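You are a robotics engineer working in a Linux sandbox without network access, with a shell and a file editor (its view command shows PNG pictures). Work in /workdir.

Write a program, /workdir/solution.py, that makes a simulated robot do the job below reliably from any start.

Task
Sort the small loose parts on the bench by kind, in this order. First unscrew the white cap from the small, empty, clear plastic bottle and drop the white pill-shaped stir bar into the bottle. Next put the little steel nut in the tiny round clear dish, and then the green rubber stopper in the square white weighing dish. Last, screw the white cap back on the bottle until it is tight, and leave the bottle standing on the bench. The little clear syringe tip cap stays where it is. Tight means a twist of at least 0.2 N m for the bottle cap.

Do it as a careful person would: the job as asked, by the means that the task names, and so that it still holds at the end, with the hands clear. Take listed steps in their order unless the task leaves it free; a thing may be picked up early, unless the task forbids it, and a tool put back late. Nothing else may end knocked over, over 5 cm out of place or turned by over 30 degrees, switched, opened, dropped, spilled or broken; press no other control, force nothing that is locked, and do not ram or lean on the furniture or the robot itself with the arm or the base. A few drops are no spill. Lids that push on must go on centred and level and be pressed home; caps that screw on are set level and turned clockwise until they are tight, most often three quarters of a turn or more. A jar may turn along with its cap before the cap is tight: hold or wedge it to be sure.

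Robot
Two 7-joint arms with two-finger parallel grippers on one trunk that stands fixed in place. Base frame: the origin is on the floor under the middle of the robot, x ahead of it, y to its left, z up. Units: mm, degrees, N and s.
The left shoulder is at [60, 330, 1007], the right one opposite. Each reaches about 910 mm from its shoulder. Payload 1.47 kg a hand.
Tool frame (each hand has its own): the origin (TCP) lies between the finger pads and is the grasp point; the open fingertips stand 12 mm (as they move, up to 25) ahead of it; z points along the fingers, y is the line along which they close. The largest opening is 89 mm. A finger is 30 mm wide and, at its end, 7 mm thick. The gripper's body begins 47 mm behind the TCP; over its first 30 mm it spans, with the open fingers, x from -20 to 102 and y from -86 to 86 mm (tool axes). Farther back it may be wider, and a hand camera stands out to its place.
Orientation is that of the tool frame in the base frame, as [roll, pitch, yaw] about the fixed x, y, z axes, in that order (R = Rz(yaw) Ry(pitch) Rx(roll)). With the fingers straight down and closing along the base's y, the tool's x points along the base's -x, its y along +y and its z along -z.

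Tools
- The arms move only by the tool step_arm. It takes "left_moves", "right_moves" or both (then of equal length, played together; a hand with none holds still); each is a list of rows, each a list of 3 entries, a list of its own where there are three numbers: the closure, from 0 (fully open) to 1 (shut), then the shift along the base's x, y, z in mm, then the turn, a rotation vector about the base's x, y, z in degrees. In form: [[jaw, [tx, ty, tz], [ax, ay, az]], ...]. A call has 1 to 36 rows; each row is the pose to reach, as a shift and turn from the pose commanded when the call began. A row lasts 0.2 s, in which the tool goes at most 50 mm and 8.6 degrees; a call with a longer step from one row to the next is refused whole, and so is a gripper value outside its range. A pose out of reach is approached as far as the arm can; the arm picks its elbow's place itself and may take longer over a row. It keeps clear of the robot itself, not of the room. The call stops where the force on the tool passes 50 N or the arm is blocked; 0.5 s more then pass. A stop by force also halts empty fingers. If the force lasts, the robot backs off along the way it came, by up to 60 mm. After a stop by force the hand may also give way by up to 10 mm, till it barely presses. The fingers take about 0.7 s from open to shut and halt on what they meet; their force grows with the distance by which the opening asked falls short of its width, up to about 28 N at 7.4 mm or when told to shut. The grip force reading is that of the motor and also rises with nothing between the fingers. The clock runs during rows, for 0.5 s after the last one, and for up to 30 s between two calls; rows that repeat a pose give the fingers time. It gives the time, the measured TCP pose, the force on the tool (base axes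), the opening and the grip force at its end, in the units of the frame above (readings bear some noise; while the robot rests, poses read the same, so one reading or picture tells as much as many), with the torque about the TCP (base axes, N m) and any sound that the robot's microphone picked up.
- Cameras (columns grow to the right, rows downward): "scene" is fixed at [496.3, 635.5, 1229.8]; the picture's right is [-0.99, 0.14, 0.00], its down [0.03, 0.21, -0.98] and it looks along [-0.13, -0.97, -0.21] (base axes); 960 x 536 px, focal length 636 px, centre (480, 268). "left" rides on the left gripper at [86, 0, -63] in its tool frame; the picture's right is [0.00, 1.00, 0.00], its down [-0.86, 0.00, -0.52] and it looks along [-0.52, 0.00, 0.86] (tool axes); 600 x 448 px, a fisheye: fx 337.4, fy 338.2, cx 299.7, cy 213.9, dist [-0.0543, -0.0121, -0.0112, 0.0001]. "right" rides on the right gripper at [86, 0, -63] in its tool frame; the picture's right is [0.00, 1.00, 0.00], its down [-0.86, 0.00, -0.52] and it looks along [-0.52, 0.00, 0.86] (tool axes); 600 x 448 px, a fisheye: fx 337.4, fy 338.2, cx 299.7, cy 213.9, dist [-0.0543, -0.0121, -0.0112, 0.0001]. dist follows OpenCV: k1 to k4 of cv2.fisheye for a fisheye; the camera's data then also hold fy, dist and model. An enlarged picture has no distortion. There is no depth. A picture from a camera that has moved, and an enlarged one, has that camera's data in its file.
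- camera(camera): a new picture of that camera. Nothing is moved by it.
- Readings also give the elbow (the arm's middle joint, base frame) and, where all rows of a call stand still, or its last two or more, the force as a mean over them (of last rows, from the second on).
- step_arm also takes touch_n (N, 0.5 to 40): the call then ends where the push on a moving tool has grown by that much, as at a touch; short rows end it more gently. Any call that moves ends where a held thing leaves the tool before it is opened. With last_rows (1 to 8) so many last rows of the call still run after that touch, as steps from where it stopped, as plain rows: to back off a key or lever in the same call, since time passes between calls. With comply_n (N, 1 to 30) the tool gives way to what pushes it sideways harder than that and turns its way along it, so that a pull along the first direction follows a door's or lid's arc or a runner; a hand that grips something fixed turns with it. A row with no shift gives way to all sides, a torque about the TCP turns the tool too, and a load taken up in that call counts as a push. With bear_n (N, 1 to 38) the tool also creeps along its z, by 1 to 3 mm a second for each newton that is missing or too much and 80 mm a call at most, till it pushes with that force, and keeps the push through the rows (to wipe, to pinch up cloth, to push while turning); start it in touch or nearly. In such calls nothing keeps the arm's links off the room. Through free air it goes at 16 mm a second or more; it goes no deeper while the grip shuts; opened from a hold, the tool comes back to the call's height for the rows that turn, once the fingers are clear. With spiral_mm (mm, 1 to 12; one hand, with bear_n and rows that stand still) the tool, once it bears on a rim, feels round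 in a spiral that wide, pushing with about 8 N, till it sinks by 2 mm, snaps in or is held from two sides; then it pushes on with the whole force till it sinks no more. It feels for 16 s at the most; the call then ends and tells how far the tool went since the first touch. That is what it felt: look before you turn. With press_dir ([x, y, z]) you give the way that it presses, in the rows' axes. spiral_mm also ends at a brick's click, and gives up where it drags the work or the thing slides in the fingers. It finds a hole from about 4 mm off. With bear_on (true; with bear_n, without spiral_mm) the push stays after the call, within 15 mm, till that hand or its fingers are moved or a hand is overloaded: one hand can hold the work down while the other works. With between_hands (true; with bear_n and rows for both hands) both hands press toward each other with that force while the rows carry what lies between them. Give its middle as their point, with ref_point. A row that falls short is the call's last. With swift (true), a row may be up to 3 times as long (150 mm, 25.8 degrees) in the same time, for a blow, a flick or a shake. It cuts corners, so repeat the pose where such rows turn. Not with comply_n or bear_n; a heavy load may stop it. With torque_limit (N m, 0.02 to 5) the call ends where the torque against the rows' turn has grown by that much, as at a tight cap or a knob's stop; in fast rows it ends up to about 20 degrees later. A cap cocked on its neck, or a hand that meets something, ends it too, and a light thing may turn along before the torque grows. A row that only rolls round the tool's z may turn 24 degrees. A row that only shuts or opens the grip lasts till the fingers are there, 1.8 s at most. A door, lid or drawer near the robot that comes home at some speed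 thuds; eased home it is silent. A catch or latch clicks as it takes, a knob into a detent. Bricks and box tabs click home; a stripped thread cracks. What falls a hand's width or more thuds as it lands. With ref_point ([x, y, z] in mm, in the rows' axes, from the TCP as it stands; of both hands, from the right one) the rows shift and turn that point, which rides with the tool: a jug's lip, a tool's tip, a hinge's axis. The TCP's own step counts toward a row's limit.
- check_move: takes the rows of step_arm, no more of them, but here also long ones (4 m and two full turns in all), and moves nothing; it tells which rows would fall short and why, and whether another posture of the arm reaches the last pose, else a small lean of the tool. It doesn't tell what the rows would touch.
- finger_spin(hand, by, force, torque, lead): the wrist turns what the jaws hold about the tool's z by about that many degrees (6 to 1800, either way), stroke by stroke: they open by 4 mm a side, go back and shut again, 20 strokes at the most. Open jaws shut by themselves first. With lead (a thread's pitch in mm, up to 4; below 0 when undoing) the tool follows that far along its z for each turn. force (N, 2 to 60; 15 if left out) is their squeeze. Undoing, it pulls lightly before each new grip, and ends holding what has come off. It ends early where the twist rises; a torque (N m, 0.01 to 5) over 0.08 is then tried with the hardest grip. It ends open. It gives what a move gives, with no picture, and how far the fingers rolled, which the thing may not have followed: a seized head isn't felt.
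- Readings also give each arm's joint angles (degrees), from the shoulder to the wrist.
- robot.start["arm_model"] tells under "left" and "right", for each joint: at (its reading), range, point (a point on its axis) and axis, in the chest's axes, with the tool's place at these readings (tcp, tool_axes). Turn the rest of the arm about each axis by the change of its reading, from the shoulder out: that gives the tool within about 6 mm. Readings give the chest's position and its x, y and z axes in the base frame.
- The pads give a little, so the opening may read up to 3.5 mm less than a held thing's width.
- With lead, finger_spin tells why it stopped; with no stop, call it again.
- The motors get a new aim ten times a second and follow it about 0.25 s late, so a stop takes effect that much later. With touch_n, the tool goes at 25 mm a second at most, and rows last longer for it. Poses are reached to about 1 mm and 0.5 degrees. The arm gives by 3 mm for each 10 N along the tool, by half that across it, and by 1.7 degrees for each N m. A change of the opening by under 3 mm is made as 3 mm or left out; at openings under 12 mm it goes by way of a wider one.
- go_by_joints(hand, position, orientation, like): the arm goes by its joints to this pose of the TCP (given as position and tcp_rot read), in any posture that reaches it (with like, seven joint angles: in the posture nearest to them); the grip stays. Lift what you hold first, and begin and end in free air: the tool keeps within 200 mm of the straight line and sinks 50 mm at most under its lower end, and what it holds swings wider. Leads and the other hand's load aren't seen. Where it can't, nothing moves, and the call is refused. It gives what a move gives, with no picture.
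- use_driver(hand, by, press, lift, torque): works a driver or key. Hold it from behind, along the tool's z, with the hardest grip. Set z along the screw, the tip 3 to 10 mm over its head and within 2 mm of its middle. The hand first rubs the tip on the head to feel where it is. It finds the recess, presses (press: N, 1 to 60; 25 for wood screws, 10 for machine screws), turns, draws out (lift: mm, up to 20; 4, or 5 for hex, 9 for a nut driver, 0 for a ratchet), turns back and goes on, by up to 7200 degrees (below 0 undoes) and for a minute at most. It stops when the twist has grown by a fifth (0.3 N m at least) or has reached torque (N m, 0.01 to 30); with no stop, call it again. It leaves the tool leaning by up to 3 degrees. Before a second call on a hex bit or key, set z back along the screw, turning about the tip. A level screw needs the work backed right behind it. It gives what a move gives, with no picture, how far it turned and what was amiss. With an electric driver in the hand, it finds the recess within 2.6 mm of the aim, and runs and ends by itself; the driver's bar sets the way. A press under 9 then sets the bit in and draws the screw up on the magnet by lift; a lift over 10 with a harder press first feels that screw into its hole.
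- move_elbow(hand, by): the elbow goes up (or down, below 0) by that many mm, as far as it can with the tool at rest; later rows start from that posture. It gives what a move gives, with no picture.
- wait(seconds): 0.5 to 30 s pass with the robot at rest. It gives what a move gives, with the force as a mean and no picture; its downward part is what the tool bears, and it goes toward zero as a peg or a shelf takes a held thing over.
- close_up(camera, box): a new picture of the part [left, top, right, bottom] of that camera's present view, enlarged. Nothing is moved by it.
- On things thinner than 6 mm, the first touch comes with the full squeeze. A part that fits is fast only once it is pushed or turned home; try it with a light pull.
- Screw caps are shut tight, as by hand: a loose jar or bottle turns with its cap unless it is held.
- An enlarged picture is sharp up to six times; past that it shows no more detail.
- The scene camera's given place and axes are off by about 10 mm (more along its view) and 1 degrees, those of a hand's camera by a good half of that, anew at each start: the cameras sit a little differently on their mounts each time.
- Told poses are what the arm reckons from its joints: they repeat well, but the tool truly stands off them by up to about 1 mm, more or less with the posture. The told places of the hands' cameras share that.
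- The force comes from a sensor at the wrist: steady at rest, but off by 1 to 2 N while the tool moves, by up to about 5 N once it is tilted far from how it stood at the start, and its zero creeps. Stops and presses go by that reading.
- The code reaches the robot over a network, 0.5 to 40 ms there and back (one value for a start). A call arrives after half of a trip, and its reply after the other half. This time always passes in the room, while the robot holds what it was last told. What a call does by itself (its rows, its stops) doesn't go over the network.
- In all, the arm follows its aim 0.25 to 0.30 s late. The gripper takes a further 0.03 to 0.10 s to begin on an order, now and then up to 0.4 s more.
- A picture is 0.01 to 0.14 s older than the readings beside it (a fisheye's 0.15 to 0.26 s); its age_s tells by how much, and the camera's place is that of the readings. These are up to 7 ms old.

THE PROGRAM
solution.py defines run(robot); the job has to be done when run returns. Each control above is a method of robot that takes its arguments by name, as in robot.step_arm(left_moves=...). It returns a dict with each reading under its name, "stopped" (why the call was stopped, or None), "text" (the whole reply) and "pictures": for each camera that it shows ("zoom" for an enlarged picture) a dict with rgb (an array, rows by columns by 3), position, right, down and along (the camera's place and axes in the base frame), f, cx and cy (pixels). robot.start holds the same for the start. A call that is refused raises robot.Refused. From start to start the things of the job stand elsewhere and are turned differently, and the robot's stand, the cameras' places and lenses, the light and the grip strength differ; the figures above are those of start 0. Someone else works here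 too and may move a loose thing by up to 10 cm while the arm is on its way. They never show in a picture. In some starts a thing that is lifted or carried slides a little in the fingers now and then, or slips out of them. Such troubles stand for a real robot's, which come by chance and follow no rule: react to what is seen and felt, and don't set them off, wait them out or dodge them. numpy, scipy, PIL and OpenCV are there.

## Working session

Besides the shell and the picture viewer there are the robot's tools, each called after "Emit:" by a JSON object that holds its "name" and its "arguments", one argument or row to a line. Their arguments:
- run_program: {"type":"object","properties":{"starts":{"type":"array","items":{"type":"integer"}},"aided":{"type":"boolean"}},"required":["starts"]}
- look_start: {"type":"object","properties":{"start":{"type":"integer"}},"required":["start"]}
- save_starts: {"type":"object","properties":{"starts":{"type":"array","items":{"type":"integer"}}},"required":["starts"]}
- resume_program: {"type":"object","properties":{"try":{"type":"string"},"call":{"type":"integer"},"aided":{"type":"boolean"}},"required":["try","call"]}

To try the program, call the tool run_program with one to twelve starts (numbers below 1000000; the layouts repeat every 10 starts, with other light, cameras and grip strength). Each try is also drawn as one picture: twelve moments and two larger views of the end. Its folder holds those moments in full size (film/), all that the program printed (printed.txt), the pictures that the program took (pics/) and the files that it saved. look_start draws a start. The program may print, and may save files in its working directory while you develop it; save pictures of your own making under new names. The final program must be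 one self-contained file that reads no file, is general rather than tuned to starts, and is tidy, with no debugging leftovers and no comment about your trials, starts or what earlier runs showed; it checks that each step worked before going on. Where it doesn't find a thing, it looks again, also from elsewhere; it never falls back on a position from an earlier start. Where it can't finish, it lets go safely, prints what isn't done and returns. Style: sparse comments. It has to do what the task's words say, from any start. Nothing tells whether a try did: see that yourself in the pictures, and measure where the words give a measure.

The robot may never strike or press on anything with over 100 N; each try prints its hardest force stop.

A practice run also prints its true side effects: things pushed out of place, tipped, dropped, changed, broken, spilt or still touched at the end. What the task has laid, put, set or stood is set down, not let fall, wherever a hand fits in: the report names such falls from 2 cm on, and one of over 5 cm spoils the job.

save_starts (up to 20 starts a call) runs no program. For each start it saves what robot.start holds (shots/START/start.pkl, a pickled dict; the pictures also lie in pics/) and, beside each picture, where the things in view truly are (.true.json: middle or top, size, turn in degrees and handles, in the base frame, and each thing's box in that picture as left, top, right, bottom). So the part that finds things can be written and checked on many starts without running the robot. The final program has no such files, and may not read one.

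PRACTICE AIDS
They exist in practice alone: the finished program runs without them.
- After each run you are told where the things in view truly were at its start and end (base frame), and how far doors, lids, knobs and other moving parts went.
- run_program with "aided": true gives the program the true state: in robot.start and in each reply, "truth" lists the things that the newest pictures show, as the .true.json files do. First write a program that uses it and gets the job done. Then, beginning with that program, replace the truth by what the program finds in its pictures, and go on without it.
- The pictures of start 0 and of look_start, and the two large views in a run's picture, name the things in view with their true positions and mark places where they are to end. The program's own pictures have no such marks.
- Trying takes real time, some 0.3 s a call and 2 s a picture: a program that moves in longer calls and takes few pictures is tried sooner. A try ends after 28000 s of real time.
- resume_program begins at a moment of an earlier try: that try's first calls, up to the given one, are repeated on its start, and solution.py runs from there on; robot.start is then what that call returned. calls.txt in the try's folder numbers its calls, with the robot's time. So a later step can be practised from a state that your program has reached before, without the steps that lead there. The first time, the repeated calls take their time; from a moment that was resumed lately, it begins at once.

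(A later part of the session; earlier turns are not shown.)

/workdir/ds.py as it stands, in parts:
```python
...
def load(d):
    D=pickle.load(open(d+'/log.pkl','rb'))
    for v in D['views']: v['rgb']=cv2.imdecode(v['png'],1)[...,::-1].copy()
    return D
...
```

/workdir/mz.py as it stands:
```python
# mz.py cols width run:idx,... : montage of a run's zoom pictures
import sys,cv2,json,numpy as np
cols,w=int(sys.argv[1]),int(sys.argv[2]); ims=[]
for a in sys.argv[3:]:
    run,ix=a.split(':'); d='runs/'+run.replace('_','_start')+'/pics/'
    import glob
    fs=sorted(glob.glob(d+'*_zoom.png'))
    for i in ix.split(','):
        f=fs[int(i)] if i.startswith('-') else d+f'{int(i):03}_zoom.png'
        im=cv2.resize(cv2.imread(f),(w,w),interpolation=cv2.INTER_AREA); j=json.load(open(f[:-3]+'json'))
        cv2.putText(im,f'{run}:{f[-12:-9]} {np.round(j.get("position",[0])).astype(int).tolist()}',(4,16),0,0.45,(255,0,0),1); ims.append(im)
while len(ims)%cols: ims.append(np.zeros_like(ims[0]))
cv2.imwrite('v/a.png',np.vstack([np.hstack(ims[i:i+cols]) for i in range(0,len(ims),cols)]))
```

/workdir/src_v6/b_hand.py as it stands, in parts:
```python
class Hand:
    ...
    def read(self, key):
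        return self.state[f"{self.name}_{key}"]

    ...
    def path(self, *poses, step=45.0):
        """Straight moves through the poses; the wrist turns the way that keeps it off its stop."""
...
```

View /workdir/v/b.png

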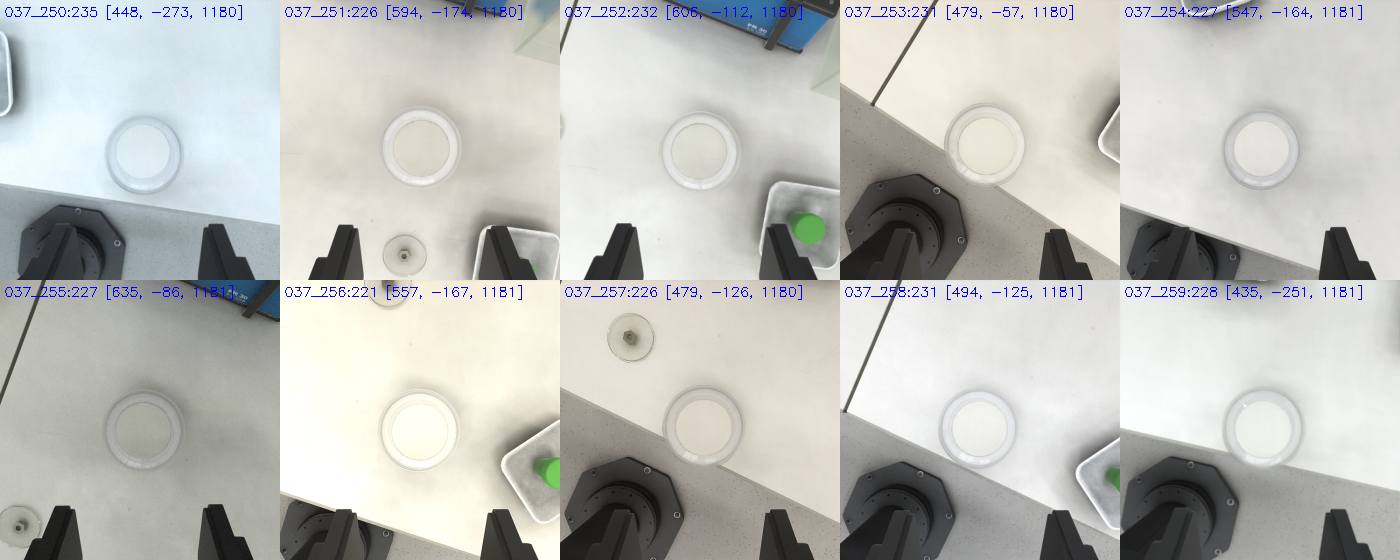

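View /workdir/v/a.png

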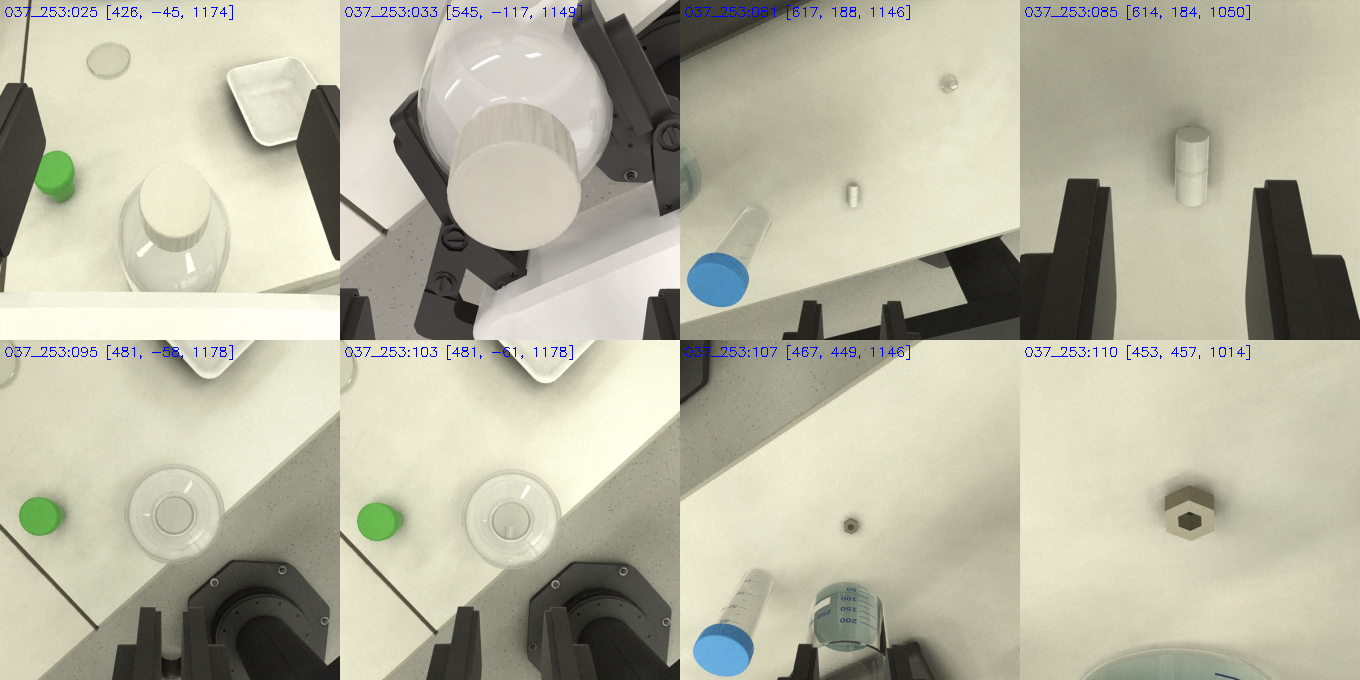

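```bash
cd /workdir && python3 - <<'E'
import glob,pickle,os,json
for p in sorted(glob.glob('runs/*/log.pkl')):
    try: L=pickle.load(open(p,'rb'))
    except Exception as e: continue
    if not isinstance(L,dict) or 'bottle cap' not in L.get('truth',{}) or not L['views']: continue
    pr=open(os.path.dirname(p)+'/printed.txt').read()
    if 'All done' not in pr: continue
    t0=next((v['truth'] for v in L['views'] if 'bottle cap' in v.get('truth',{}) and 'plastic bottle' in v['truth']),None)
    t1=L['truth']
    if not t0: continue
    tr=open(os.path.dirname(p)+'/trace.txt').read().split('\n')
    tz=[float(l.split('Tz')[1].split()[0]) for l in tr[-25:] if ' Tz' in l and ' r [' in l]
    print(p[5:-8], 'rel0',round((t0['bottle cap']['yaw']-t0['plastic bottle']['yaw']+180)%360-180),'rel1',round((t1['bottle cap']['yaw']-t1['plastic bottle']['yaw']+180)%360-180),t1['bottle cap']['centre'][2],t1['bottle cap']['tilt'],'Tz',max(tz,default=None))
E
sed -n '150,200p' runs/037_start259/calls.txt | tr '\n' ';'
```

```text
020_start109 rel0 0 rel1 96 1002.0 0 Tz 0.35
020_start110 rel0 0 rel1 87 1002.0 0 Tz 0.34
020_start121 rel0 0 rel1 26 1002.0 0 Tz 0.36
020_start122 rel0 0 rel1 -79 1002.0 0 Tz 0.34
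020_start123 rel0 0 rel1 22 1002.0 0 Tz 0.34
020_start124 rel0 0 rel1 38 1002.0 0 Tz 0.35
020_start125 rel0 0 rel1 28 1002.0 0 Tz 0.36
020_start126 rel0 0 rel1 -35 1002.0 0 Tz 0.37
021_start137 rel0 0 rel1 108 1002.0 0 Tz 0.35
021_start138 rel0 0 rel1 88 1002.0 0 Tz 0.39
028_start216 rel0 0 rel1 -34 1002.0 0 Tz 0.35
150 261.8 s step_arm;151 267.0 s step_arm;152 268.0 s wait;153 268.0 s close_up;154 269.3 s step_arm;155 270.7 s step_arm;156 273.3 s step_arm;157 278.7 s step_arm;158 279.9 s step_arm;159 280.8 s step_arm;160 282.2 s step_arm;161 283.5 s step_arm;162 285.1 s step_arm;163 286.8 s step_arm;164 287.9 s step_arm;165 289.1 s step_arm;166 290.7 s step_arm;167 292.2 s step_arm;168 293.6 s step_arm;169 294.9 s step_arm;170 296.5 s step_arm;171 297.9 s step_arm;172 299.0 s step_arm;173 300.2 s step_arm;174 301.4 s step_arm;175 302.7 s step_arm;176 304.1 s step_arm;177 305.0 s step_arm;178 306.2 s step_arm;179 307.4 s step_arm;180 308.5 s step_arm;181 309.5 s step_arm;182 310.4 s step_arm;183 311.4 s step_arm;184 312.4 s step_arm;185 313.3 s step_arm;186 314.5 s step_arm;187 315.2 s step_arm;188 318.8 s step_arm;189 319.9 s step_arm;190 321.9 s step_arm;191 326.3 s go_by_joints;192 327.9 s step_arm;193 331.3 s step_arm;194 332.3 s wait;195 332.3 s close_up;196 335.6 s step_arm;
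```

Emit:
{"name": "run_program", "arguments": {
  "starts": [260,261,262,263,264,265,266,267,268,269]
}}

```text
start 260: the program ran to its end; ended at 323 s after 192 calls; force stops 0; side effects: none; picture: runs/038_start260/film.png
truly, at the start (base frame, mm): plastic bottle middle [449.0, -271.0, 954.0], turned 160.0 degrees; magnetic stir bar middle [540.0, -90.0, 904.0], turned -4.0 degrees; steel nut middle [561.0, 76.0, 902.0], turned 168.0 degrees; small clear dish middle [500.0, 31.0, 903.0], turned -115.0 degrees; rubber stopper middle [597.0, -102.0, 918.0], turned 109.0 degrees; weighing dish middle [511.0, -171.0, 913.0], turned -82.0 degrees; bottle cap middle [449.0, -271.0, 1002.0], turned 160.0 degrees; tube cap middle [491.0, 310.0, 993.0], turned -110.0 degrees; syringe tip cap middle [540.0, 128.0, 908.0], turned -90.0 degrees; sample tube middle [491.0, 310.0, 948.0], turned -110.0 degrees; run key middle [664.0, 221.0, 945.0], slid to -0.0 (shut 0.0, open 2.0); pump power switch middle [700.0, 108.0, 932.0], turned to 12.0 degrees (shut -12.0, open 12.0); stop key middle [664.0, 245.0, 945.0], slid to -0.0 (shut 0.0, open 2.0)
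truly, at the end (base frame, mm): plastic bottle middle [451.0, -269.0, 954.0], turned 162.0 degrees; magnetic stir bar middle [446.0, -270.0, 913.0], turned 100.0 degrees; steel nut middle [499.0, 31.0, 906.0], turned 166.0 degrees; small clear dish middle [500.0, 31.0, 903.0], turned -115.0 degrees; rubber stopper middle [509.0, -172.0, 922.0], turned 109.0 degrees; weighing dish middle [511.0, -171.0, 913.0], turned -82.0 degrees; tube cap middle [491.0, 310.0, 993.0], turned -110.0 degrees; sample tube middle [491.0, 310.0, 948.0], turned -110.0 degrees; glass beaker middle [558.0, 363.0, 945.0], turned -115.0 degrees; bottle cap middle [451.0, -269.0, 1002.0], turned 159.0 degrees; tweezers arm middle [465.0, -580.0, 905.0], turned to -0.0 degrees (shut 0.0, open 3.0); tweezers middle [465.0, -588.0, 901.0], turned -93.0 degrees; rate key middle [664.0, 293.0, 945.0], slid to -0.0 (shut 0.0, open 2.0); run key middle [664.0, 221.0, 945.0], slid to -0.0 (shut 0.0, open 2.0); syringe tip cap middle [540.0, 128.0, 908.0], turned -90.0 degrees; measuring cup middle [692.0, 505.0, 919.0], turned -90.0 degrees
truly, parts that move: run key slides from 0 (shut) to 2 (open) mm: -0 at the start, -0 to -0 on the way, -0 at the end; pump power switch turns from -12 (shut) to 12 (open) degrees: 12 at the start, 12 to 12 on the way, 12 at the end; stop key slides from 0 (shut) to 2 (open) mm: -0 at the start, -0 to -0 on the way, -0 at the end; tweezers arm turns from 0 (shut) to 3 (open) degrees: -0 at the start, -0 to -0 on the way, -0 at the end; rate key slides from 0 (shut) to 2 (open) mm: -0 at the start, -0 to -0 on the way, -0 at the end; volume key slides from 0 (shut) to 2 (open) mm: -0 at the start, -0 to -0 on the way, -0 at the end; microtube lid turns from 0 (shut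) to 130 (open) degrees: -0 at the start, -0 to -0 on the way, -0 at the end; microtube lid turns from 0 (shut) to 130 (open) degrees: -0 at the start, -0 to -0 on the way, -0 at the end
All done.

start 261: the program ran to its end; ended at 339 s after 196 calls; force stops 0; side effects: none; picture: runs/038_start261/film.png
truly, at the start (base frame, mm): plastic bottle middle [591.0, -176.0, 954.0], turned -67.0 degrees; magnetic stir bar middle [492.0, 177.0, 904.0], turned -110.0 degrees; steel nut middle [476.0, 334.0, 902.0], turned -66.0 degrees; small clear dish middle [489.0, -194.0, 903.0], turned 52.0 degrees; rubber stopper middle [477.0, -118.0, 918.0], turned 153.0 degrees; weighing dish middle [514.0, -293.0, 913.0], turned 99.0 degrees; tube cap middle [491.0, 260.0, 993.0], turned -110.0 degrees; syringe tip cap middle [540.0, 78.0, 908.0], turned -90.0 degrees; sample tube middle [491.0, 260.0, 948.0], turned -110.0 degrees; bottle cap middle [591.0, -176.0, 1002.0], turned -67.0 degrees; run key middle [664.0, 171.0, 945.0], slid to -0.0 (shut 0.0, open 2.0); glass beaker middle [558.0, 313.0, 945.0], turned -115.0 degrees; stop key middle [664.0, 195.0, 945.0], slid to -0.0 (shut 0.0, open 2.0); volume key middle [664.0, 219.0, 945.0], slid to -0.0 (shut 0.0, open 2.0); pump power switch middle [700.0, 58.0, 932.0], turned to 12.0 degrees (shut -12.0, open 12.0); rate key middle [664.0, 243.0, 945.0], slid to -0.0 (shut 0.0, open 2.0)
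truly, at the end (base frame, mm): plastic bottle middle [592.0, -178.0, 954.0], turned -68.0 degrees; magnetic stir bar middle [582.0, -179.0, 908.0], turned 12.0 degrees; steel nut middle [489.0, -195.0, 906.0], turned 17.0 degrees; small clear dish middle [489.0, -194.0, 903.0], turned 52.0 degrees; rubber stopper middle [514.0, -294.0, 922.0], turned 153.0 degrees; weighing dish middle [514.0, -293.0, 913.0], turned 99.0 degrees; tube cap middle [491.0, 260.0, 993.0], turned -110.0 degrees; sample tube middle [491.0, 260.0, 948.0], turned -110.0 degrees; glass beaker middle [558.0, 313.0, 945.0], turned -115.0 degrees; tweezers arm middle [465.0, -630.0, 905.0], turned to -0.0 degrees (shut 0.0, open 3.0); tweezers middle [465.0, -638.0, 901.0], turned -93.0 degrees; rate key middle [664.0, 243.0, 945.0], slid to -0.0 (shut 0.0, open 2.0); measuring cup middle [692.0, 455.0, 919.0], turned -90.0 degrees; volume key middle [664.0, 219.0, 945.0], slid to -0.0 (shut 0.0, open 2.0); stop key middle [664.0, 195.0, 945.0], slid to -0.0 (shut 0.0, open 2.0); z key middle [648.0, -535.0, 918.0], slid to -0.0 (shut 0.0, open 1.0)
truly, parts that move: run key slides from 0 (shut) to 2 (open) mm: -0 at the start, -0 to -0 on the way, -0 at the end; stop key slides from 0 (shut) to 2 (open) mm: -0 at the start, -0 to -0 on the way, -0 at the end; volume key slides from 0 (shut) to 2 (open) mm: -0 at the start, -0 to -0 on the way, -0 at the end; pump power switch turns from -12 (shut) to 12 (open) degrees: 12 at the start, 12 to 12 on the way, 12 at the end; rate key slides from 0 (shut) to 2 (open) mm: -0 at the start, -0 to -0 on the way, -0 at the end; tweezers arm turns from 0 (shut) to 3 (open) degrees: -0 at the start, -0 to -0 on the way, -0 at the end; z key slides from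 0 (shut) to 1 (open) mm: -0 at the start, -0 to -0 on the way, -0 at the end; microtube lid turns from 0 (shut) to 130 (open) degrees: -0 at the start, -0 to -0 on the way, -0 at the end
All done.

start 262: the program ran to its end; ended at 340 s after 199 calls; force stops 0; side effects: none; picture: runs/038_start262/film.png
truly, at the start (base frame, mm): plastic bottle middle [604.0, -112.0, 954.0], turned -5.0 degrees; magnetic stir bar middle [439.0, 166.0, 904.0], turned 100.0 degrees; steel nut middle [418.0, 68.0, 902.0], turned -177.0 degrees; small clear dish middle [575.0, 42.0, 903.0], turned 86.0 degrees; rubber stopper middle [574.0, -21.0, 918.0], turned 108.0 degrees; weighing dish middle [581.0, -223.0, 913.0], turned 13.0 degrees; tube cap middle [491.0, 310.0, 993.0], turned -110.0 degrees; sample tube middle [491.0, 310.0, 948.0], turned -110.0 degrees; bottle cap middle [604.0, -112.0, 1002.0], turned -5.0 degrees; syringe tip cap middle [540.0, 128.0, 908.0], turned -90.0 degrees; glass beaker middle [558.0, 363.0, 945.0], turned -115.0 degrees; run key middle [664.0, 221.0, 945.0], slid to -0.0 (shut 0.0, open 2.0); stop key middle [664.0, 245.0, 945.0], slid to -0.0 (shut 0.0, open 2.0); volume key middle [664.0, 269.0, 945.0], slid to -0.0 (shut 0.0, open 2.0); microtube lid middle [712.0, -197.0, 1009.0], turned to -0.0 degrees (shut 0.0, open 130.0); microtube lid middle [714.0, -218.0, 1009.0], turned to -0.0 degrees (shut 0.0, open 130.0)
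truly, at the end (base frame, mm): plastic bottle middle [605.0, -112.0, 954.0], turned -5.0 degrees; magnetic stir bar middle [600.0, -114.0, 913.0], turned -174.0 degrees; steel nut middle [576.0, 42.0, 906.0], turned 177.0 degrees; small clear dish middle [575.0, 42.0, 903.0], turned 86.0 degrees; rubber stopper middle [580.0, -224.0, 922.0], turned 108.0 degrees; weighing dish middle [581.0, -223.0, 913.0], turned 13.0 degrees; tube cap middle [491.0, 310.0, 993.0], turned -110.0 degrees; sample tube middle [491.0, 310.0, 948.0], turned -110.0 degrees; glass beaker middle [558.0, 363.0, 945.0], turned -115.0 degrees; tweezers arm middle [465.0, -580.0, 905.0], turned to -0.0 degrees (shut 0.0, open 3.0); tweezers middle [465.0, -588.0, 901.0], turned -92.0 degrees; rate key middle [664.0, 293.0, 945.0], slid to -0.0 (shut 0.0, open 2.0); volume key middle [664.0, 269.0, 945.0], slid to -0.0 (shut 0.0, open 2.0); stop key middle [664.0, 245.0, 945.0], slid to -0.0 (shut 0.0, open 2.0); run key middle [664.0, 221.0, 945.0], slid to -0.0 (shut 0.0, open 2.0); syringe tip cap middle [540.0, 128.0, 908.0], turned -90.0 degrees
truly, parts that move: run key slides from 0 (shut) to 2 (open) mm: -0 at the start, -0 to -0 on the way, -0 at the end; stop key slides from 0 (shut) to 2 (open) mm: -0 at the start, -0 to -0 on the way, -0 at the end; volume key slides from 0 (shut) to 2 (open) mm: -0 at the start, -0 to -0 on the way, -0 at the end; microtube lid turns from 0 (shut) to 130 (open) degrees: -0 at the start, -0 to -0 on the way, -0 at the end; microtube lid turns from 0 (shut) to 130 (open) degrees: -0 at the start, -0 to -0 on the way, -0 at the end; tweezers arm turns from 0 (shut) to 3 (open) degrees: -0 at the start, -0 to -0 on the way, -0 at the end; rate key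 slides from 0 (shut) to 2 (open) mm: -0 at the start, -0 to -0 on the way, -0 at the end; microtube lid turns from 0 (shut) to 130 (open) degrees: -0 at the start, -0 to -0 on the way, -0 at the end
All done.

start 263: the program ran to its end; ended at 331 s after 199 calls; force stops 0; side effects: none; picture: runs/038_start263/film.png
truly, at the start (base frame, mm): plastic bottle middle [480.0, -59.0, 954.0], turned 93.0 degrees; magnetic stir bar middle [534.0, 220.0, 904.0], turned 160.0 degrees; steel nut middle [536.0, 408.0, 902.0], turned 62.0 degrees; small clear dish middle [656.0, -34.0, 903.0], turned -123.0 degrees; rubber stopper middle [542.0, 12.0, 918.0], turned -29.0 degrees; weighing dish middle [568.0, -172.0, 913.0], turned 92.0 degrees; bottle cap middle [480.0, -59.0, 1002.0], turned 93.0 degrees; tube cap middle [541.0, 310.0, 993.0], turned -110.0 degrees; sample tube middle [541.0, 310.0, 948.0], turned -110.0 degrees
truly, at the end (base frame, mm): plastic bottle middle [480.0, -59.0, 954.0], turned 93.0 degrees; steel nut middle [655.0, -34.0, 906.0], turned -146.0 degrees; small clear dish middle [656.0, -34.0, 903.0], turned -123.0 degrees; rubber stopper middle [568.0, -173.0, 922.0], turned -29.0 degrees; weighing dish middle [568.0, -172.0, 913.0], turned 92.0 degrees; tube cap middle [541.0, 310.0, 993.0], turned -110.0 degrees; sample tube middle [541.0, 310.0, 948.0], turned -110.0 degrees; glass beaker middle [608.0, 363.0, 945.0], turned -115.0 degrees; tweezers arm middle [515.0, -580.0, 905.0], turned to -0.0 degrees (shut 0.0, open 3.0); tweezers middle [515.0, -588.0, 901.0], turned -93.0 degrees; rate key middle [714.0, 293.0, 945.0], slid to -0.0 (shut 0.0, open 2.0); volume key middle [714.0, 269.0, 945.0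], slid to -0.0 (shut 0.0, open 2.0); syringe tip cap middle [590.0, 128.0, 908.0], turned -90.0 degrees; stop key middle [714.0, 245.0, 945.0], slid to -0.0 (shut 0.0, open 2.0); run key middle [714.0, 221.0, 945.0], slid to -0.0 (shut 0.0, open 2.0); measuring cup middle [742.0, 505.0, 919.0], turned -90.0 degrees
truly, parts that move: tweezers arm turns from 0 (shut) to 3 (open) degrees: -0 at the start, -0 to -0 on the way, -0 at the end; rate key slides from 0 (shut) to 2 (open) mm: -0 at the start, -0 to -0 on the way, -0 at the end; volume key slides from 0 (shut) to 2 (open) mm: -0 at the start, -0 to -0 on the way, -0 at the end; stop key slides from 0 (shut) to 2 (open) mm: -0 at the start, -0 to -0 on the way, -0 at the end; run key slides from 0 (shut) to 2 (open) mm: -0 at the start, -0 to -0 on the way, -0 at the end; microtube lid turns from 0 (shut) to 130 (open) degrees: -0 at the start, -0 to -0 on the way, -0 at the end; microtube lid turns from 0 (shut) to 130 (open) degrees: -0 at the start, -0 to -0 on the way, -0 at the end; microtube lid turns from 0 (shut) to 130 (open) degrees: -0 at the start, -0 to -0 on the way, -0 at the end
All done.

start 264: the program ran to its end; ended at 319 s after 194 calls; force stops 0; side effects: none; picture: runs/038_start264/film.png
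truly, at the start (base frame, mm): plastic bottle middle [548.0, -162.0, 954.0], turned -68.0 degrees; magnetic stir bar middle [722.0, 56.0, 904.0], turned -78.0 degrees; steel nut middle [532.0, 54.0, 902.0], turned 54.0 degrees; small clear dish middle [599.0, 64.0, 903.0], turned -92.0 degrees; rubber stopper middle [510.0, 128.0, 918.0], turned 144.0 degrees; weighing dish middle [686.0, -73.0, 913.0], turned 37.0 degrees; tube cap middle [541.0, 360.0, 993.0], turned -110.0 degrees; syringe tip cap middle [590.0, 178.0, 908.0], turned -90.0 degrees; sample tube middle [541.0, 360.0, 948.0], turned -110.0 degrees; bottle cap middle [548.0, -162.0, 1002.0], turned -68.0 degrees
truly, at the end (base frame, mm): plastic bottle middle [549.0, -163.0, 954.0], turned -68.0 degrees; magnetic stir bar middle [545.0, -155.0, 908.0], turned 128.0 degrees; steel nut middle [600.0, 64.0, 906.0], turned 38.0 degrees; small clear dish middle [599.0, 64.0, 903.0], turned -92.0 degrees; rubber stopper middle [687.0, -74.0, 922.0], turned -146.0 degrees; weighing dish middle [686.0, -73.0, 913.0], turned 37.0 degrees; tube cap middle [541.0, 360.0, 993.0], turned -110.0 degrees; sample tube middle [541.0, 360.0, 948.0], turned -110.0 degrees; glass beaker middle [608.0, 413.0, 945.0], turned -115.0 degrees; tweezers arm middle [515.0, -530.0, 905.0], turned to -0.0 degrees (shut 0.0, open 3.0); tweezers middle [515.0, -538.0, 901.0], turned -92.0 degrees; syringe tip cap middle [590.0, 178.0, 908.0], turned -90.0 degrees; rate key middle [714.0, 343.0, 945.0], slid to -0.0 (shut 0.0, open 2.0); volume key middle [714.0, 319.0, 945.0], slid to -0.0 (shut 0.0, open 2.0); stop key middle [714.0, 295.0, 945.0], slid to -0.0 (shut 0.0, open 2.0); run key middle [714.0, 271.0, 945.0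], slid to -0.0 (shut 0.0, open 2.0)
truly, parts that move: tweezers arm turns from 0 (shut) to 3 (open) degrees: -0 at the start, -0 to -0 on the way, -0 at the end; rate key slides from 0 (shut) to 2 (open) mm: -0 at the start, -0 to -0 on the way, -0 at the end; volume key slides from 0 (shut) to 2 (open) mm: -0 at the start, -0 to -0 on the way, -0 at the end; stop key slides from 0 (shut) to 2 (open) mm: -0 at the start, -0 to -0 on the way, -0 at the end; run key slides from 0 (shut) to 2 (open) mm: -0 at the start, -0 to -0 on the way, -0 at the end; microtube lid turns from 0 (shut) to 130 (open) degrees: -0 at the start, -0 to -0 on the way, -0 at the end; microtube lid turns from 0 (shut) to 130 (open) degrees: -0 at the start, -0 to -0 on the way, -0 at the end; microtube lid turns from 0 (shut) to 130 (open) degrees: -0 at the start, -0 to -0 on the way, -0 at the end
All done.

start 265: the program ran to its end; ended at 325 s after 197 calls; force stops 0; side effects: none; picture: runs/038_start265/film.png
truly, at the start (base frame, mm): plastic bottle middle [635.0, -88.0, 954.0], turned 116.0 degrees; magnetic stir bar middle [527.0, 165.0, 904.0], turned 48.0 degrees; steel nut middle [482.0, 245.0, 902.0], turned 57.0 degrees; small clear dish middle [506.0, -11.0, 903.0], turned -82.0 degrees; rubber stopper middle [497.0, -193.0, 918.0], turned 61.0 degrees; weighing dish middle [493.0, -360.0, 913.0], turned -104.0 degrees; tube cap middle [541.0, 310.0, 993.0], turned -110.0 degrees; sample tube middle [541.0, 310.0, 948.0], turned -110.0 degrees; syringe tip cap middle [590.0, 128.0, 908.0], turned -90.0 degrees; bottle cap middle [635.0, -88.0, 1002.0], turned 116.0 degrees; glass beaker middle [608.0, 363.0, 945.0], turned -115.0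 degrees
truly, at the end (base frame, mm): plastic bottle middle [635.0, -89.0, 954.0], turned 115.0 degrees; magnetic stir bar middle [620.0, -96.0, 908.0], turned -164.0 degrees; steel nut middle [506.0, -12.0, 906.0], turned 55.0 degrees; small clear dish middle [506.0, -11.0, 903.0], turned -82.0 degrees; rubber stopper middle [494.0, -361.0, 922.0], turned 61.0 degrees; weighing dish middle [493.0, -360.0, 913.0], turned -104.0 degrees; tube cap middle [541.0, 310.0, 993.0], turned -110.0 degrees; sample tube middle [541.0, 310.0, 948.0], turned -110.0 degrees; glass beaker middle [608.0, 363.0, 945.0], turned -115.0 degrees; tweezers arm middle [515.0, -580.0, 905.0], turned to -0.0 degrees (shut 0.0, open 3.0); tweezers middle [515.0, -588.0, 901.0], turned -93.0 degrees; rate key middle [714.0, 293.0, 945.0], slid to -0.0 (shut 0.0, open 2.0); volume key middle [714.0, 269.0, 945.0], slid to -0.0 (shut 0.0, open 2.0); stop key middle [714.0, 245.0, 945.0], slid to -0.0 (shut 0.0, open 2.0); syringe tip cap middle [590.0, 128.0, 908.0], turned -90.0 degrees; run key middle [714.0, 221.0, 945.0], slid to -0.0 (shut 0.0, open 2.0)
truly, parts that move: tweezers arm turns from 0 (shut) to 3 (open) degrees: -0 at the start, -0 to -0 on the way, -0 at the end; rate key slides from 0 (shut) to 2 (open) mm: -0 at the start, -0 to -0 on the way, -0 at the end; volume key slides from 0 (shut) to 2 (open) mm: -0 at the start, -0 to -0 on the way, -0 at the end; stop key slides from 0 (shut) to 2 (open) mm: -0 at the start, -0 to -0 on the way, -0 at the end; run key slides from 0 (shut) to 2 (open) mm: -0 at the start, -0 to -0 on the way, -0 at the end; microtube lid turns from 0 (shut) to 130 (open) degrees: -0 at the start, -0 to -0 on the way, -0 at the end; microtube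 lid turns from 0 (shut) to 130 (open) degrees: -0 at the start, -0 to -0 on the way, -0 at the end; microtube lid turns from 0 (shut) to 130 (open) degrees: -0 at the start, -0 to -0 on the way, -0 at the end
All done.

start 266: the program ran to its end; ended at 339 s after 201 calls; force stops 0; side effects: none; picture: runs/038_start266/film.png
truly, at the start (base frame, mm): plastic bottle middle [553.0, -168.0, 954.0], turned 103.0 degrees; magnetic stir bar middle [649.0, 78.0, 904.0], turned 109.0 degrees; steel nut middle [527.0, 176.0, 902.0], turned -176.0 degrees; small clear dish middle [671.0, -99.0, 903.0], turned 75.0 degrees; rubber stopper middle [505.0, 9.0, 918.0], turned 150.0 degrees; weighing dish middle [558.0, -294.0, 913.0], turned -127.0 degrees; bottle cap middle [553.0, -168.0, 1002.0], turned 103.0 degrees; tube cap middle [541.0, 310.0, 993.0], turned -110.0 degrees
truly, at the end (base frame, mm): plastic bottle middle [552.0, -169.0, 954.0], turned 103.0 degrees; steel nut middle [670.0, -98.0, 906.0], turned 171.0 degrees; small clear dish middle [671.0, -99.0, 903.0], turned 75.0 degrees; rubber stopper middle [561.0, -295.0, 922.0], turned 144.0 degrees; weighing dish middle [558.0, -294.0, 913.0], turned -127.0 degrees; tube cap middle [541.0, 310.0, 993.0], turned -110.0 degrees; sample tube middle [541.0, 310.0, 948.0], turned -110.0 degrees; glass beaker middle [608.0, 363.0, 945.0], turned -115.0 degrees; tweezers arm middle [515.0, -580.0, 905.0], turned to -0.0 degrees (shut 0.0, open 3.0); tweezers middle [515.0, -588.0, 901.0], turned -92.0 degrees; rate key middle [714.0, 293.0, 945.0], slid to -0.0 (shut 0.0, open 2.0); volume key middle [714.0, 269.0, 945.0], slid to -0.0 (shut 0.0, open 2.0); stop key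 middle [714.0, 245.0, 945.0], slid to -0.0 (shut 0.0, open 2.0); syringe tip cap middle [590.0, 128.0, 908.0], turned -90.0 degrees; run key middle [714.0, 221.0, 945.0], slid to -0.0 (shut 0.0, open 2.0); bottle cap middle [552.0, -169.0, 1002.0], turned 59.0 degrees
truly, parts that move: tweezers arm turns from 0 (shut) to 3 (open) degrees: -0 at the start, -0 to -0 on the way, -0 at the end; rate key slides from 0 (shut) to 2 (open) mm: -0 at the start, -0 to -0 on the way, -0 at the end; volume key slides from 0 (shut) to 2 (open) mm: -0 at the start, -0 to -0 on the way, -0 at the end; stop key slides from 0 (shut) to 2 (open) mm: -0 at the start, -0 to -0 on the way, -0 at the end; run key slides from 0 (shut) to 2 (open) mm: -0 at the start, -0 to -0 on the way, -0 at the end; microtube lid turns from 0 (shut) to 130 (open) degrees: -0 at the start, -0 to -0 on the way, -0 at the end; microtube lid turns from 0 (shut) to 130 (open) degrees: -0 at the start, -0 to -0 on the way, -0 at the end; microtube lid turns from 0 (shut) to 130 (open) degrees: -0 at the start, -0 to -0 on the way, -0 at the end
the cap does not sit on the neck; trying again
All done.

start 267: the program ran to its end; ended at 313 s after 192 calls; force stops 0; side effects: none; picture: runs/038_start267/film.png
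truly, at the start (base frame, mm): plastic bottle middle [479.0, -129.0, 954.0], turned -168.0 degrees; magnetic stir bar middle [561.0, 181.0, 904.0], turned -129.0 degrees; steel nut middle [494.0, 98.0, 902.0], turned 111.0 degrees; small clear dish middle [523.0, -32.0, 903.0], turned -56.0 degrees; rubber stopper middle [536.0, 42.0, 918.0], turned 129.0 degrees; weighing dish middle [675.0, -142.0, 913.0], turned 106.0 degrees; bottle cap middle [479.0, -129.0, 1002.0], turned -168.0 degrees; tube cap middle [541.0, 310.0, 993.0], turned -110.0 degrees; sample tube middle [541.0, 310.0, 948.0], turned -110.0 degrees; syringe tip cap middle [590.0, 128.0, 908.0], turned -90.0 degrees
truly, at the end (base frame, mm): plastic bottle middle [480.0, -130.0, 954.0], turned -169.0 degrees; magnetic stir bar middle [472.0, -116.0, 908.0], turned 146.0 degrees; steel nut middle [523.0, -31.0, 906.0], turned 102.0 degrees; small clear dish middle [523.0, -32.0, 903.0], turned -56.0 degrees; rubber stopper middle [675.0, -142.0, 922.0], turned 159.0 degrees; weighing dish middle [675.0, -142.0, 913.0], turned 106.0 degrees; tube cap middle [541.0, 310.0, 993.0], turned -110.0 degrees; sample tube middle [541.0, 310.0, 948.0], turned -110.0 degrees; glass beaker middle [608.0, 363.0, 945.0], turned -115.0 degrees; tweezers arm middle [515.0, -580.0, 905.0], turned to -0.0 degrees (shut 0.0, open 3.0); tweezers middle [515.0, -588.0, 901.0], turned -93.0 degrees; rate key middle [714.0, 293.0, 945.0], slid to -0.0 (shut 0.0, open 2.0); volume key middle [714.0, 269.0, 945.0], slid to -0.0 (shut 0.0, open 2.0); stop key middle [714.0, 245.0, 945.0], slid to -0.0 (shut 0.0, open 2.0); syringe tip cap middle [590.0, 128.0, 908.0], turned -90.0 degrees; run key middle [714.0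, 221.0, 945.0], slid to -0.0 (shut 0.0, open 2.0)
truly, parts that move: tweezers arm turns from 0 (shut) to 3 (open) degrees: -0 at the start, -0 to -0 on the way, -0 at the end; rate key slides from 0 (shut) to 2 (open) mm: -0 at the start, -0 to -0 on the way, -0 at the end; volume key slides from 0 (shut) to 2 (open) mm: -0 at the start, -0 to -0 on the way, -0 at the end; stop key slides from 0 (shut) to 2 (open) mm: -0 at the start, -0 to -0 on the way, -0 at the end; run key slides from 0 (shut) to 2 (open) mm: -0 at the start, -0 to -0 on the way, -0 at the end; microtube lid turns from 0 (shut) to 130 (open) degrees: -0 at the start, -0 to -0 on the way, -0 at the end; microtube lid turns from 0 (shut) to 130 (open) degrees: -0 at the start, -0 to -0 on the way, -0 at the end; microtube lid turns from 0 (shut) to 130 (open) degrees: -0 at the start, -0 to -0 on the way, -0 at the end
All done.

start 268: the program ran to its end; ended at 329 s after 197 calls; force stops 0; side effects: none; picture: runs/038_start268/film.png
truly, at the start (base frame, mm): plastic bottle middle [494.0, -125.0, 954.0], turned -171.0 degrees; magnetic stir bar middle [489.0, 150.0, 904.0], turned -12.0 degrees; steel nut middle [615.0, 392.0, 902.0], turned -58.0 degrees; small clear dish middle [612.0, 7.0, 903.0], turned -160.0 degrees; rubber stopper middle [646.0, -52.0, 918.0], turned 114.0 degrees; weighing dish middle [510.0, -271.0, 913.0], turned 60.0 degrees; tube cap middle [541.0, 260.0, 993.0], turned -110.0 degrees; bottle cap middle [494.0, -125.0, 1002.0], turned -171.0 degrees; sample tube middle [541.0, 260.0, 948.0], turned -110.0 degrees; syringe tip cap middle [590.0, 78.0, 908.0], turned -90.0 degrees; glass beaker middle [608.0, 313.0, 945.0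], turned -115.0 degrees
truly, at the end (base frame, mm): plastic bottle middle [495.0, -126.0, 954.0], turned -172.0 degrees; magnetic stir bar middle [487.0, -127.0, 913.0], turned -81.0 degrees; steel nut middle [612.0, 7.0, 906.0], turned -45.0 degrees; small clear dish middle [612.0, 7.0, 903.0], turned -160.0 degrees; rubber stopper middle [510.0, -271.0, 922.0], turned 94.0 degrees; weighing dish middle [510.0, -271.0, 913.0], turned 60.0 degrees; tube cap middle [541.0, 260.0, 993.0], turned -110.0 degrees; sample tube middle [541.0, 260.0, 948.0], turned -110.0 degrees; glass beaker middle [608.0, 313.0, 945.0], turned -115.0 degrees; tweezers arm middle [515.0, -630.0, 905.0], turned to -0.0 degrees (shut 0.0, open 3.0); tweezers middle [515.0, -638.0, 901.0], turned -93.0 degrees; rate key middle [714.0, 243.0, 945.0], slid to -0.0 (shut 0.0, open 2.0); volume key middle [714.0, 219.0, 945.0], slid to -0.0 (shut 0.0, open 2.0); measuring cup middle [742.0, 455.0, 919.0], turned -90.0 degrees; stop key middle [714.0, 195.0, 945.0], slid to -0.0 (shut 0.0, open 2.0); bottle cap middle [495.0, -126.0, 1002.0], turned -174.0 degrees
truly, parts that move: tweezers arm turns from 0 (shut) to 3 (open) degrees: -0 at the start, -0 to -0 on the way, -0 at the end; rate key slides from 0 (shut) to 2 (open) mm: -0 at the start, -0 to -0 on the way, -0 at the end; volume key slides from 0 (shut) to 2 (open) mm: -0 at the start, -0 to -0 on the way, -0 at the end; stop key slides from 0 (shut) to 2 (open) mm: -0 at the start, -0 to -0 on the way, -0 at the end; run key slides from 0 (shut) to 2 (open) mm: -0 at the start, -0 to -0 on the way, -0 at the end; microtube lid turns from 0 (shut) to 130 (open) degrees: -0 at the start, -0 to -0 on the way, -0 at the end; microtube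 lid turns from 0 (shut) to 130 (open) degrees: -0 at the start, -0 to -0 on the way, -0 at the end; microtube lid turns from 0 (shut) to 130 (open) degrees: -0 at the start, -0 to -0 on the way, -0 at the end
All done.

start 269: the program ran to its end; ended at 386 s after 241 calls; force stops 0; side effects: none; picture: runs/038_start269/film.png
truly, at the start (base frame, mm): plastic bottle middle [434.0, -252.0, 954.0], turned 175.0 degrees; magnetic stir bar middle [581.0, -19.0, 904.0], turned -152.0 degrees; steel nut middle [479.0, 464.0, 902.0], turned -91.0 degrees; small clear dish middle [537.0, 93.0, 903.0], turned -115.0 degrees; rubber stopper middle [444.0, 26.0, 918.0], turned -32.0 degrees; weighing dish middle [587.0, -199.0, 913.0], turned 98.0 degrees; bottle cap middle [434.0, -252.0, 1002.0], turned 175.0 degrees; tube cap middle [491.0, 360.0, 993.0], turned -110.0 degrees; syringe tip cap middle [540.0, 178.0, 908.0], turned -90.0 degrees; microtube lid middle [715.0, -188.0, 1009.0], turned to -0.0 degrees (shut 0.0, open 130.0); microtube lid middle [714.0, -168.0, 1009.0], turned to -0.0 degrees (shut 0.0, open 130.0); microtube lid middle [712.0, -147.0, 1009.0], turned to -0.0 degrees (shut 0.0, open 130.0)
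truly, at the end (base frame, mm): plastic bottle middle [435.0, -252.0, 954.0], turned 174.0 degrees; magnetic stir bar middle [425.0, -254.0, 908.0], turned 12.0 degrees; steel nut middle [536.0, 89.0, 906.0], turned -161.0 degrees; small clear dish middle [537.0, 93.0, 903.0], turned -115.0 degrees; rubber stopper middle [586.0, -199.0, 922.0], turned -32.0 degrees; weighing dish middle [587.0, -199.0, 913.0], turned 97.0 degrees; tube cap middle [491.0, 360.0, 993.0], turned -110.0 degrees; sample tube middle [491.0, 360.0, 948.0], turned -110.0 degrees; glass beaker middle [558.0, 413.0, 945.0], turned -115.0 degrees; tweezers arm middle [465.0, -530.0, 905.0], turned to -0.0 degrees (shut 0.0, open 3.0); tweezers middle [465.0, -538.0, 901.0], turned -92.0 degrees; bottle cap middle [429.0, -250.0, 1014.0], turned 133.0 degrees; rate key middle [664.0, 343.0, 945.0], slid to -0.0 (shut 0.0, open 2.0); volume key middle [664.0, 319.0, 945.0], slid to -0.0 (shut 0.0, open 2.0); stop key middle [664.0, 295.0, 945.0], slid to -0.0 (shut 0.0, open 2.0); syringe tip cap middle [540.0, 178.0, 908.0], turned -90.0 degrees
truly, parts that move: microtube lid turns from 0 (shut) to 130 (open) degrees: -0 at the start, -0 to -0 on the way, -0 at the end; microtube lid turns from 0 (shut) to 130 (open) degrees: -0 at the start, -0 to -0 on the way, -0 at the end; microtube lid turns from 0 (shut) to 130 (open) degrees: -0 at the start, -0 to -0 on the way, -0 at the end; tweezers arm turns from 0 (shut) to 3 (open) degrees: -0 at the start, -0 to -0 on the way, -0 at the end; rate key slides from 0 (shut) to 2 (open) mm: -0 at the start, -0 to -0 on the way, -0 at the end; volume key slides from 0 (shut) to 2 (open) mm: -0 at the start, -0 to -0 on the way, -0 at the end; stop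 key slides from 0 (shut) to 2 (open) mm: -0 at the start, -0 to -0 on the way, -0 at the end; microtube lid turns from 0 (shut) to 130 (open) degrees: -0 at the start, -0 to -0 on the way, -0 at the end
the fingers missed the cap; trying again
the fingers missed the cap; trying again
the fingers missed the cap; trying again
the fingers missed the cap; trying again
the fingers missed the cap; trying again
the fingers missed the cap; trying again
the fingers missed the cap; trying again
the fingers missed the cap; trying again
Could not screw the cap back on: too many tries.
Not done: screw the cap back on.
```

```bash
cd /workdir; ls runs/038_start269/pics | grep png | tail -18 | tr '\n' ' '; sed -n '140,241p' runs/038_start269/calls.txt | sed 's/ s step_arm//' | tr '\n' ';'; python3 mz.py 4 340 038_269:-12,-11,-10,-9,-8,-7,-2,-1
```

```text
138_zoom.png 145_zoom.png 153_zoom.png 156_zoom.png 163_zoom.png 169_zoom.png 173_zoom.png 179_zoom.png 195_zoom.png 204_zoom.png 214_zoom.png 224_zoom.png 233_zoom.png 243_zoom.png 253_zoom.png 268_zoom.png 271_zoom.png 274_zoom.png 140 243.9;141 246.1;142 247.1 s wait;143 247.1 s close_up;144 252.9;145 253.9 s wait;146 253.9 s close_up;147 255.5;148 257.4;149 259.1;150 264.3;151 265.3 s wait;152 265.3 s close_up;153 266.5;154 268.2;155 269.3;156 270.2;157 271.6;158 272.7;159 273.8;160 275.3;161 276.6;162 277.8;163 279.1;164 281.0;165 282.0 s wait;166 282.0 s close_up;167 285.2;168 286.3;169 287.2;170 288.5;171 289.6;172 291.0;173 292.5;174 293.5 s wait;175 293.5 s close_up;176 296.6;177 297.8;178 298.7;179 300.3;180 301.4;181 302.8;182 304.3;183 305.3 s wait;184 305.3 s close_up;185 308.4;186 309.6;187 310.5;188 311.6;189 312.7;190 314.0;191 315.6;192 316.6 s wait;193 316.6 s close_up;194 319.7;195 320.8;196 321.8;197 322.9;198 324.0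;199 325.3;200 326.8;201 327.9 s wait;202 327.9 s close_up;203 331.0;204 332.1;205 333.0;206 334.7;207 335.8;208 337.1;209 338.6;210 339.6 s wait;211 339.6 s close_up;212 342.8;213 343.9;214 344.8;215 346.1;216 347.3;217 348.6;218 350.1;219 351.1 s wait;220 351.1 s close_up;221 354.2;222 355.4;223 356.3;224 357.4;225 358.5;226 359.9;227 364.4;228 365.7;229 367.6;230 372.0 s go_by_joints;231 373.5;232 376.9;233 377.9 s wait;234 377.9 s close_up;235 379.0;236 380.0 s wait;237 380.0 s close_up;238 381.3;239 382.3 s wait;240 382.3 s close_up;241 386.0;
```

View /workdir/v/a.png

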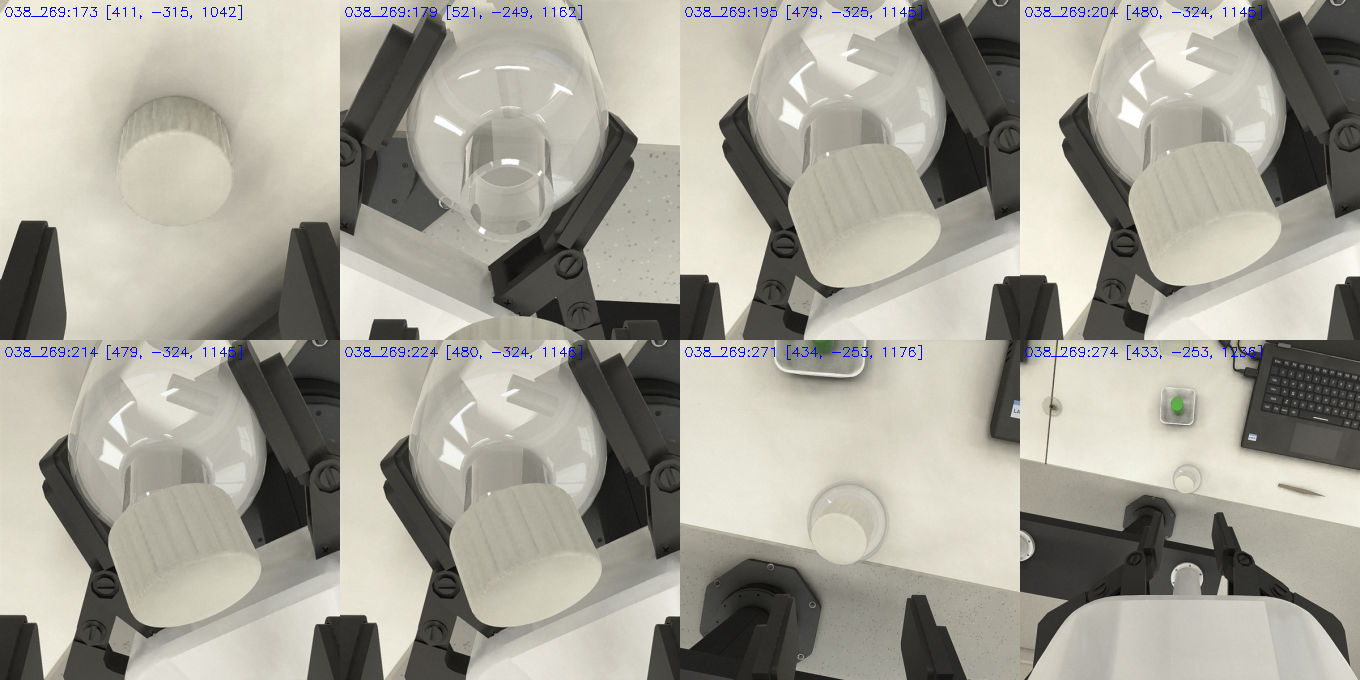

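```bash
cd /workdir && cat src/x_resume.py; cat > solution.py <<'E'
import numpy as np
def show(r):
    print({k: r[k] for k in r if k.startswith(("right_p", "right_tcp", "right_w", "right_to", "right_f", "left_p", "left_f", "stopped"))})
    for t in r.get("truth", []):
        if "bottle" in t["name"]: print("  ", {k: t[k] for k in ("name", "centre", "yaw", "tilt")})
def run(robot):
    show(robot.start)
    r = robot.camera(camera="right"); show(r)
    r = robot.close_up(camera="left", box=[150, 60, 450, 360]); show(r)
    r = robot.close_up(camera="right", box=[190, 190, 410, 410])
E
```

```text
def _resume(robot):
    robot.start = dict(robot.start, pictures={h: robot._r.camera(camera=h)["pictures"][h] for h in ("left", "right")})
    job = Job(robot); job.bottle = "bottle"
    for h in job.hands: h.set_gap(FULL_GAP)
    job.attempt(job.survey)
    job.things.pop("bar", None)
    print(_TR.get('bottle cap'))
    if 'bottle cap' in _TR: job.bench.clutter.forget(np.array(_TR['bottle cap']['centre'][:2]), 32)
    job.things["cap"] = Sighting(0, np.array(_LOST))
    for step in (job.unscrew, job.screw_on, job.leave_bottle):
        try: job.attempt(step)
        except Failed as e: print('FAILED', e); job.let_go_safely()
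_run = _resume
```

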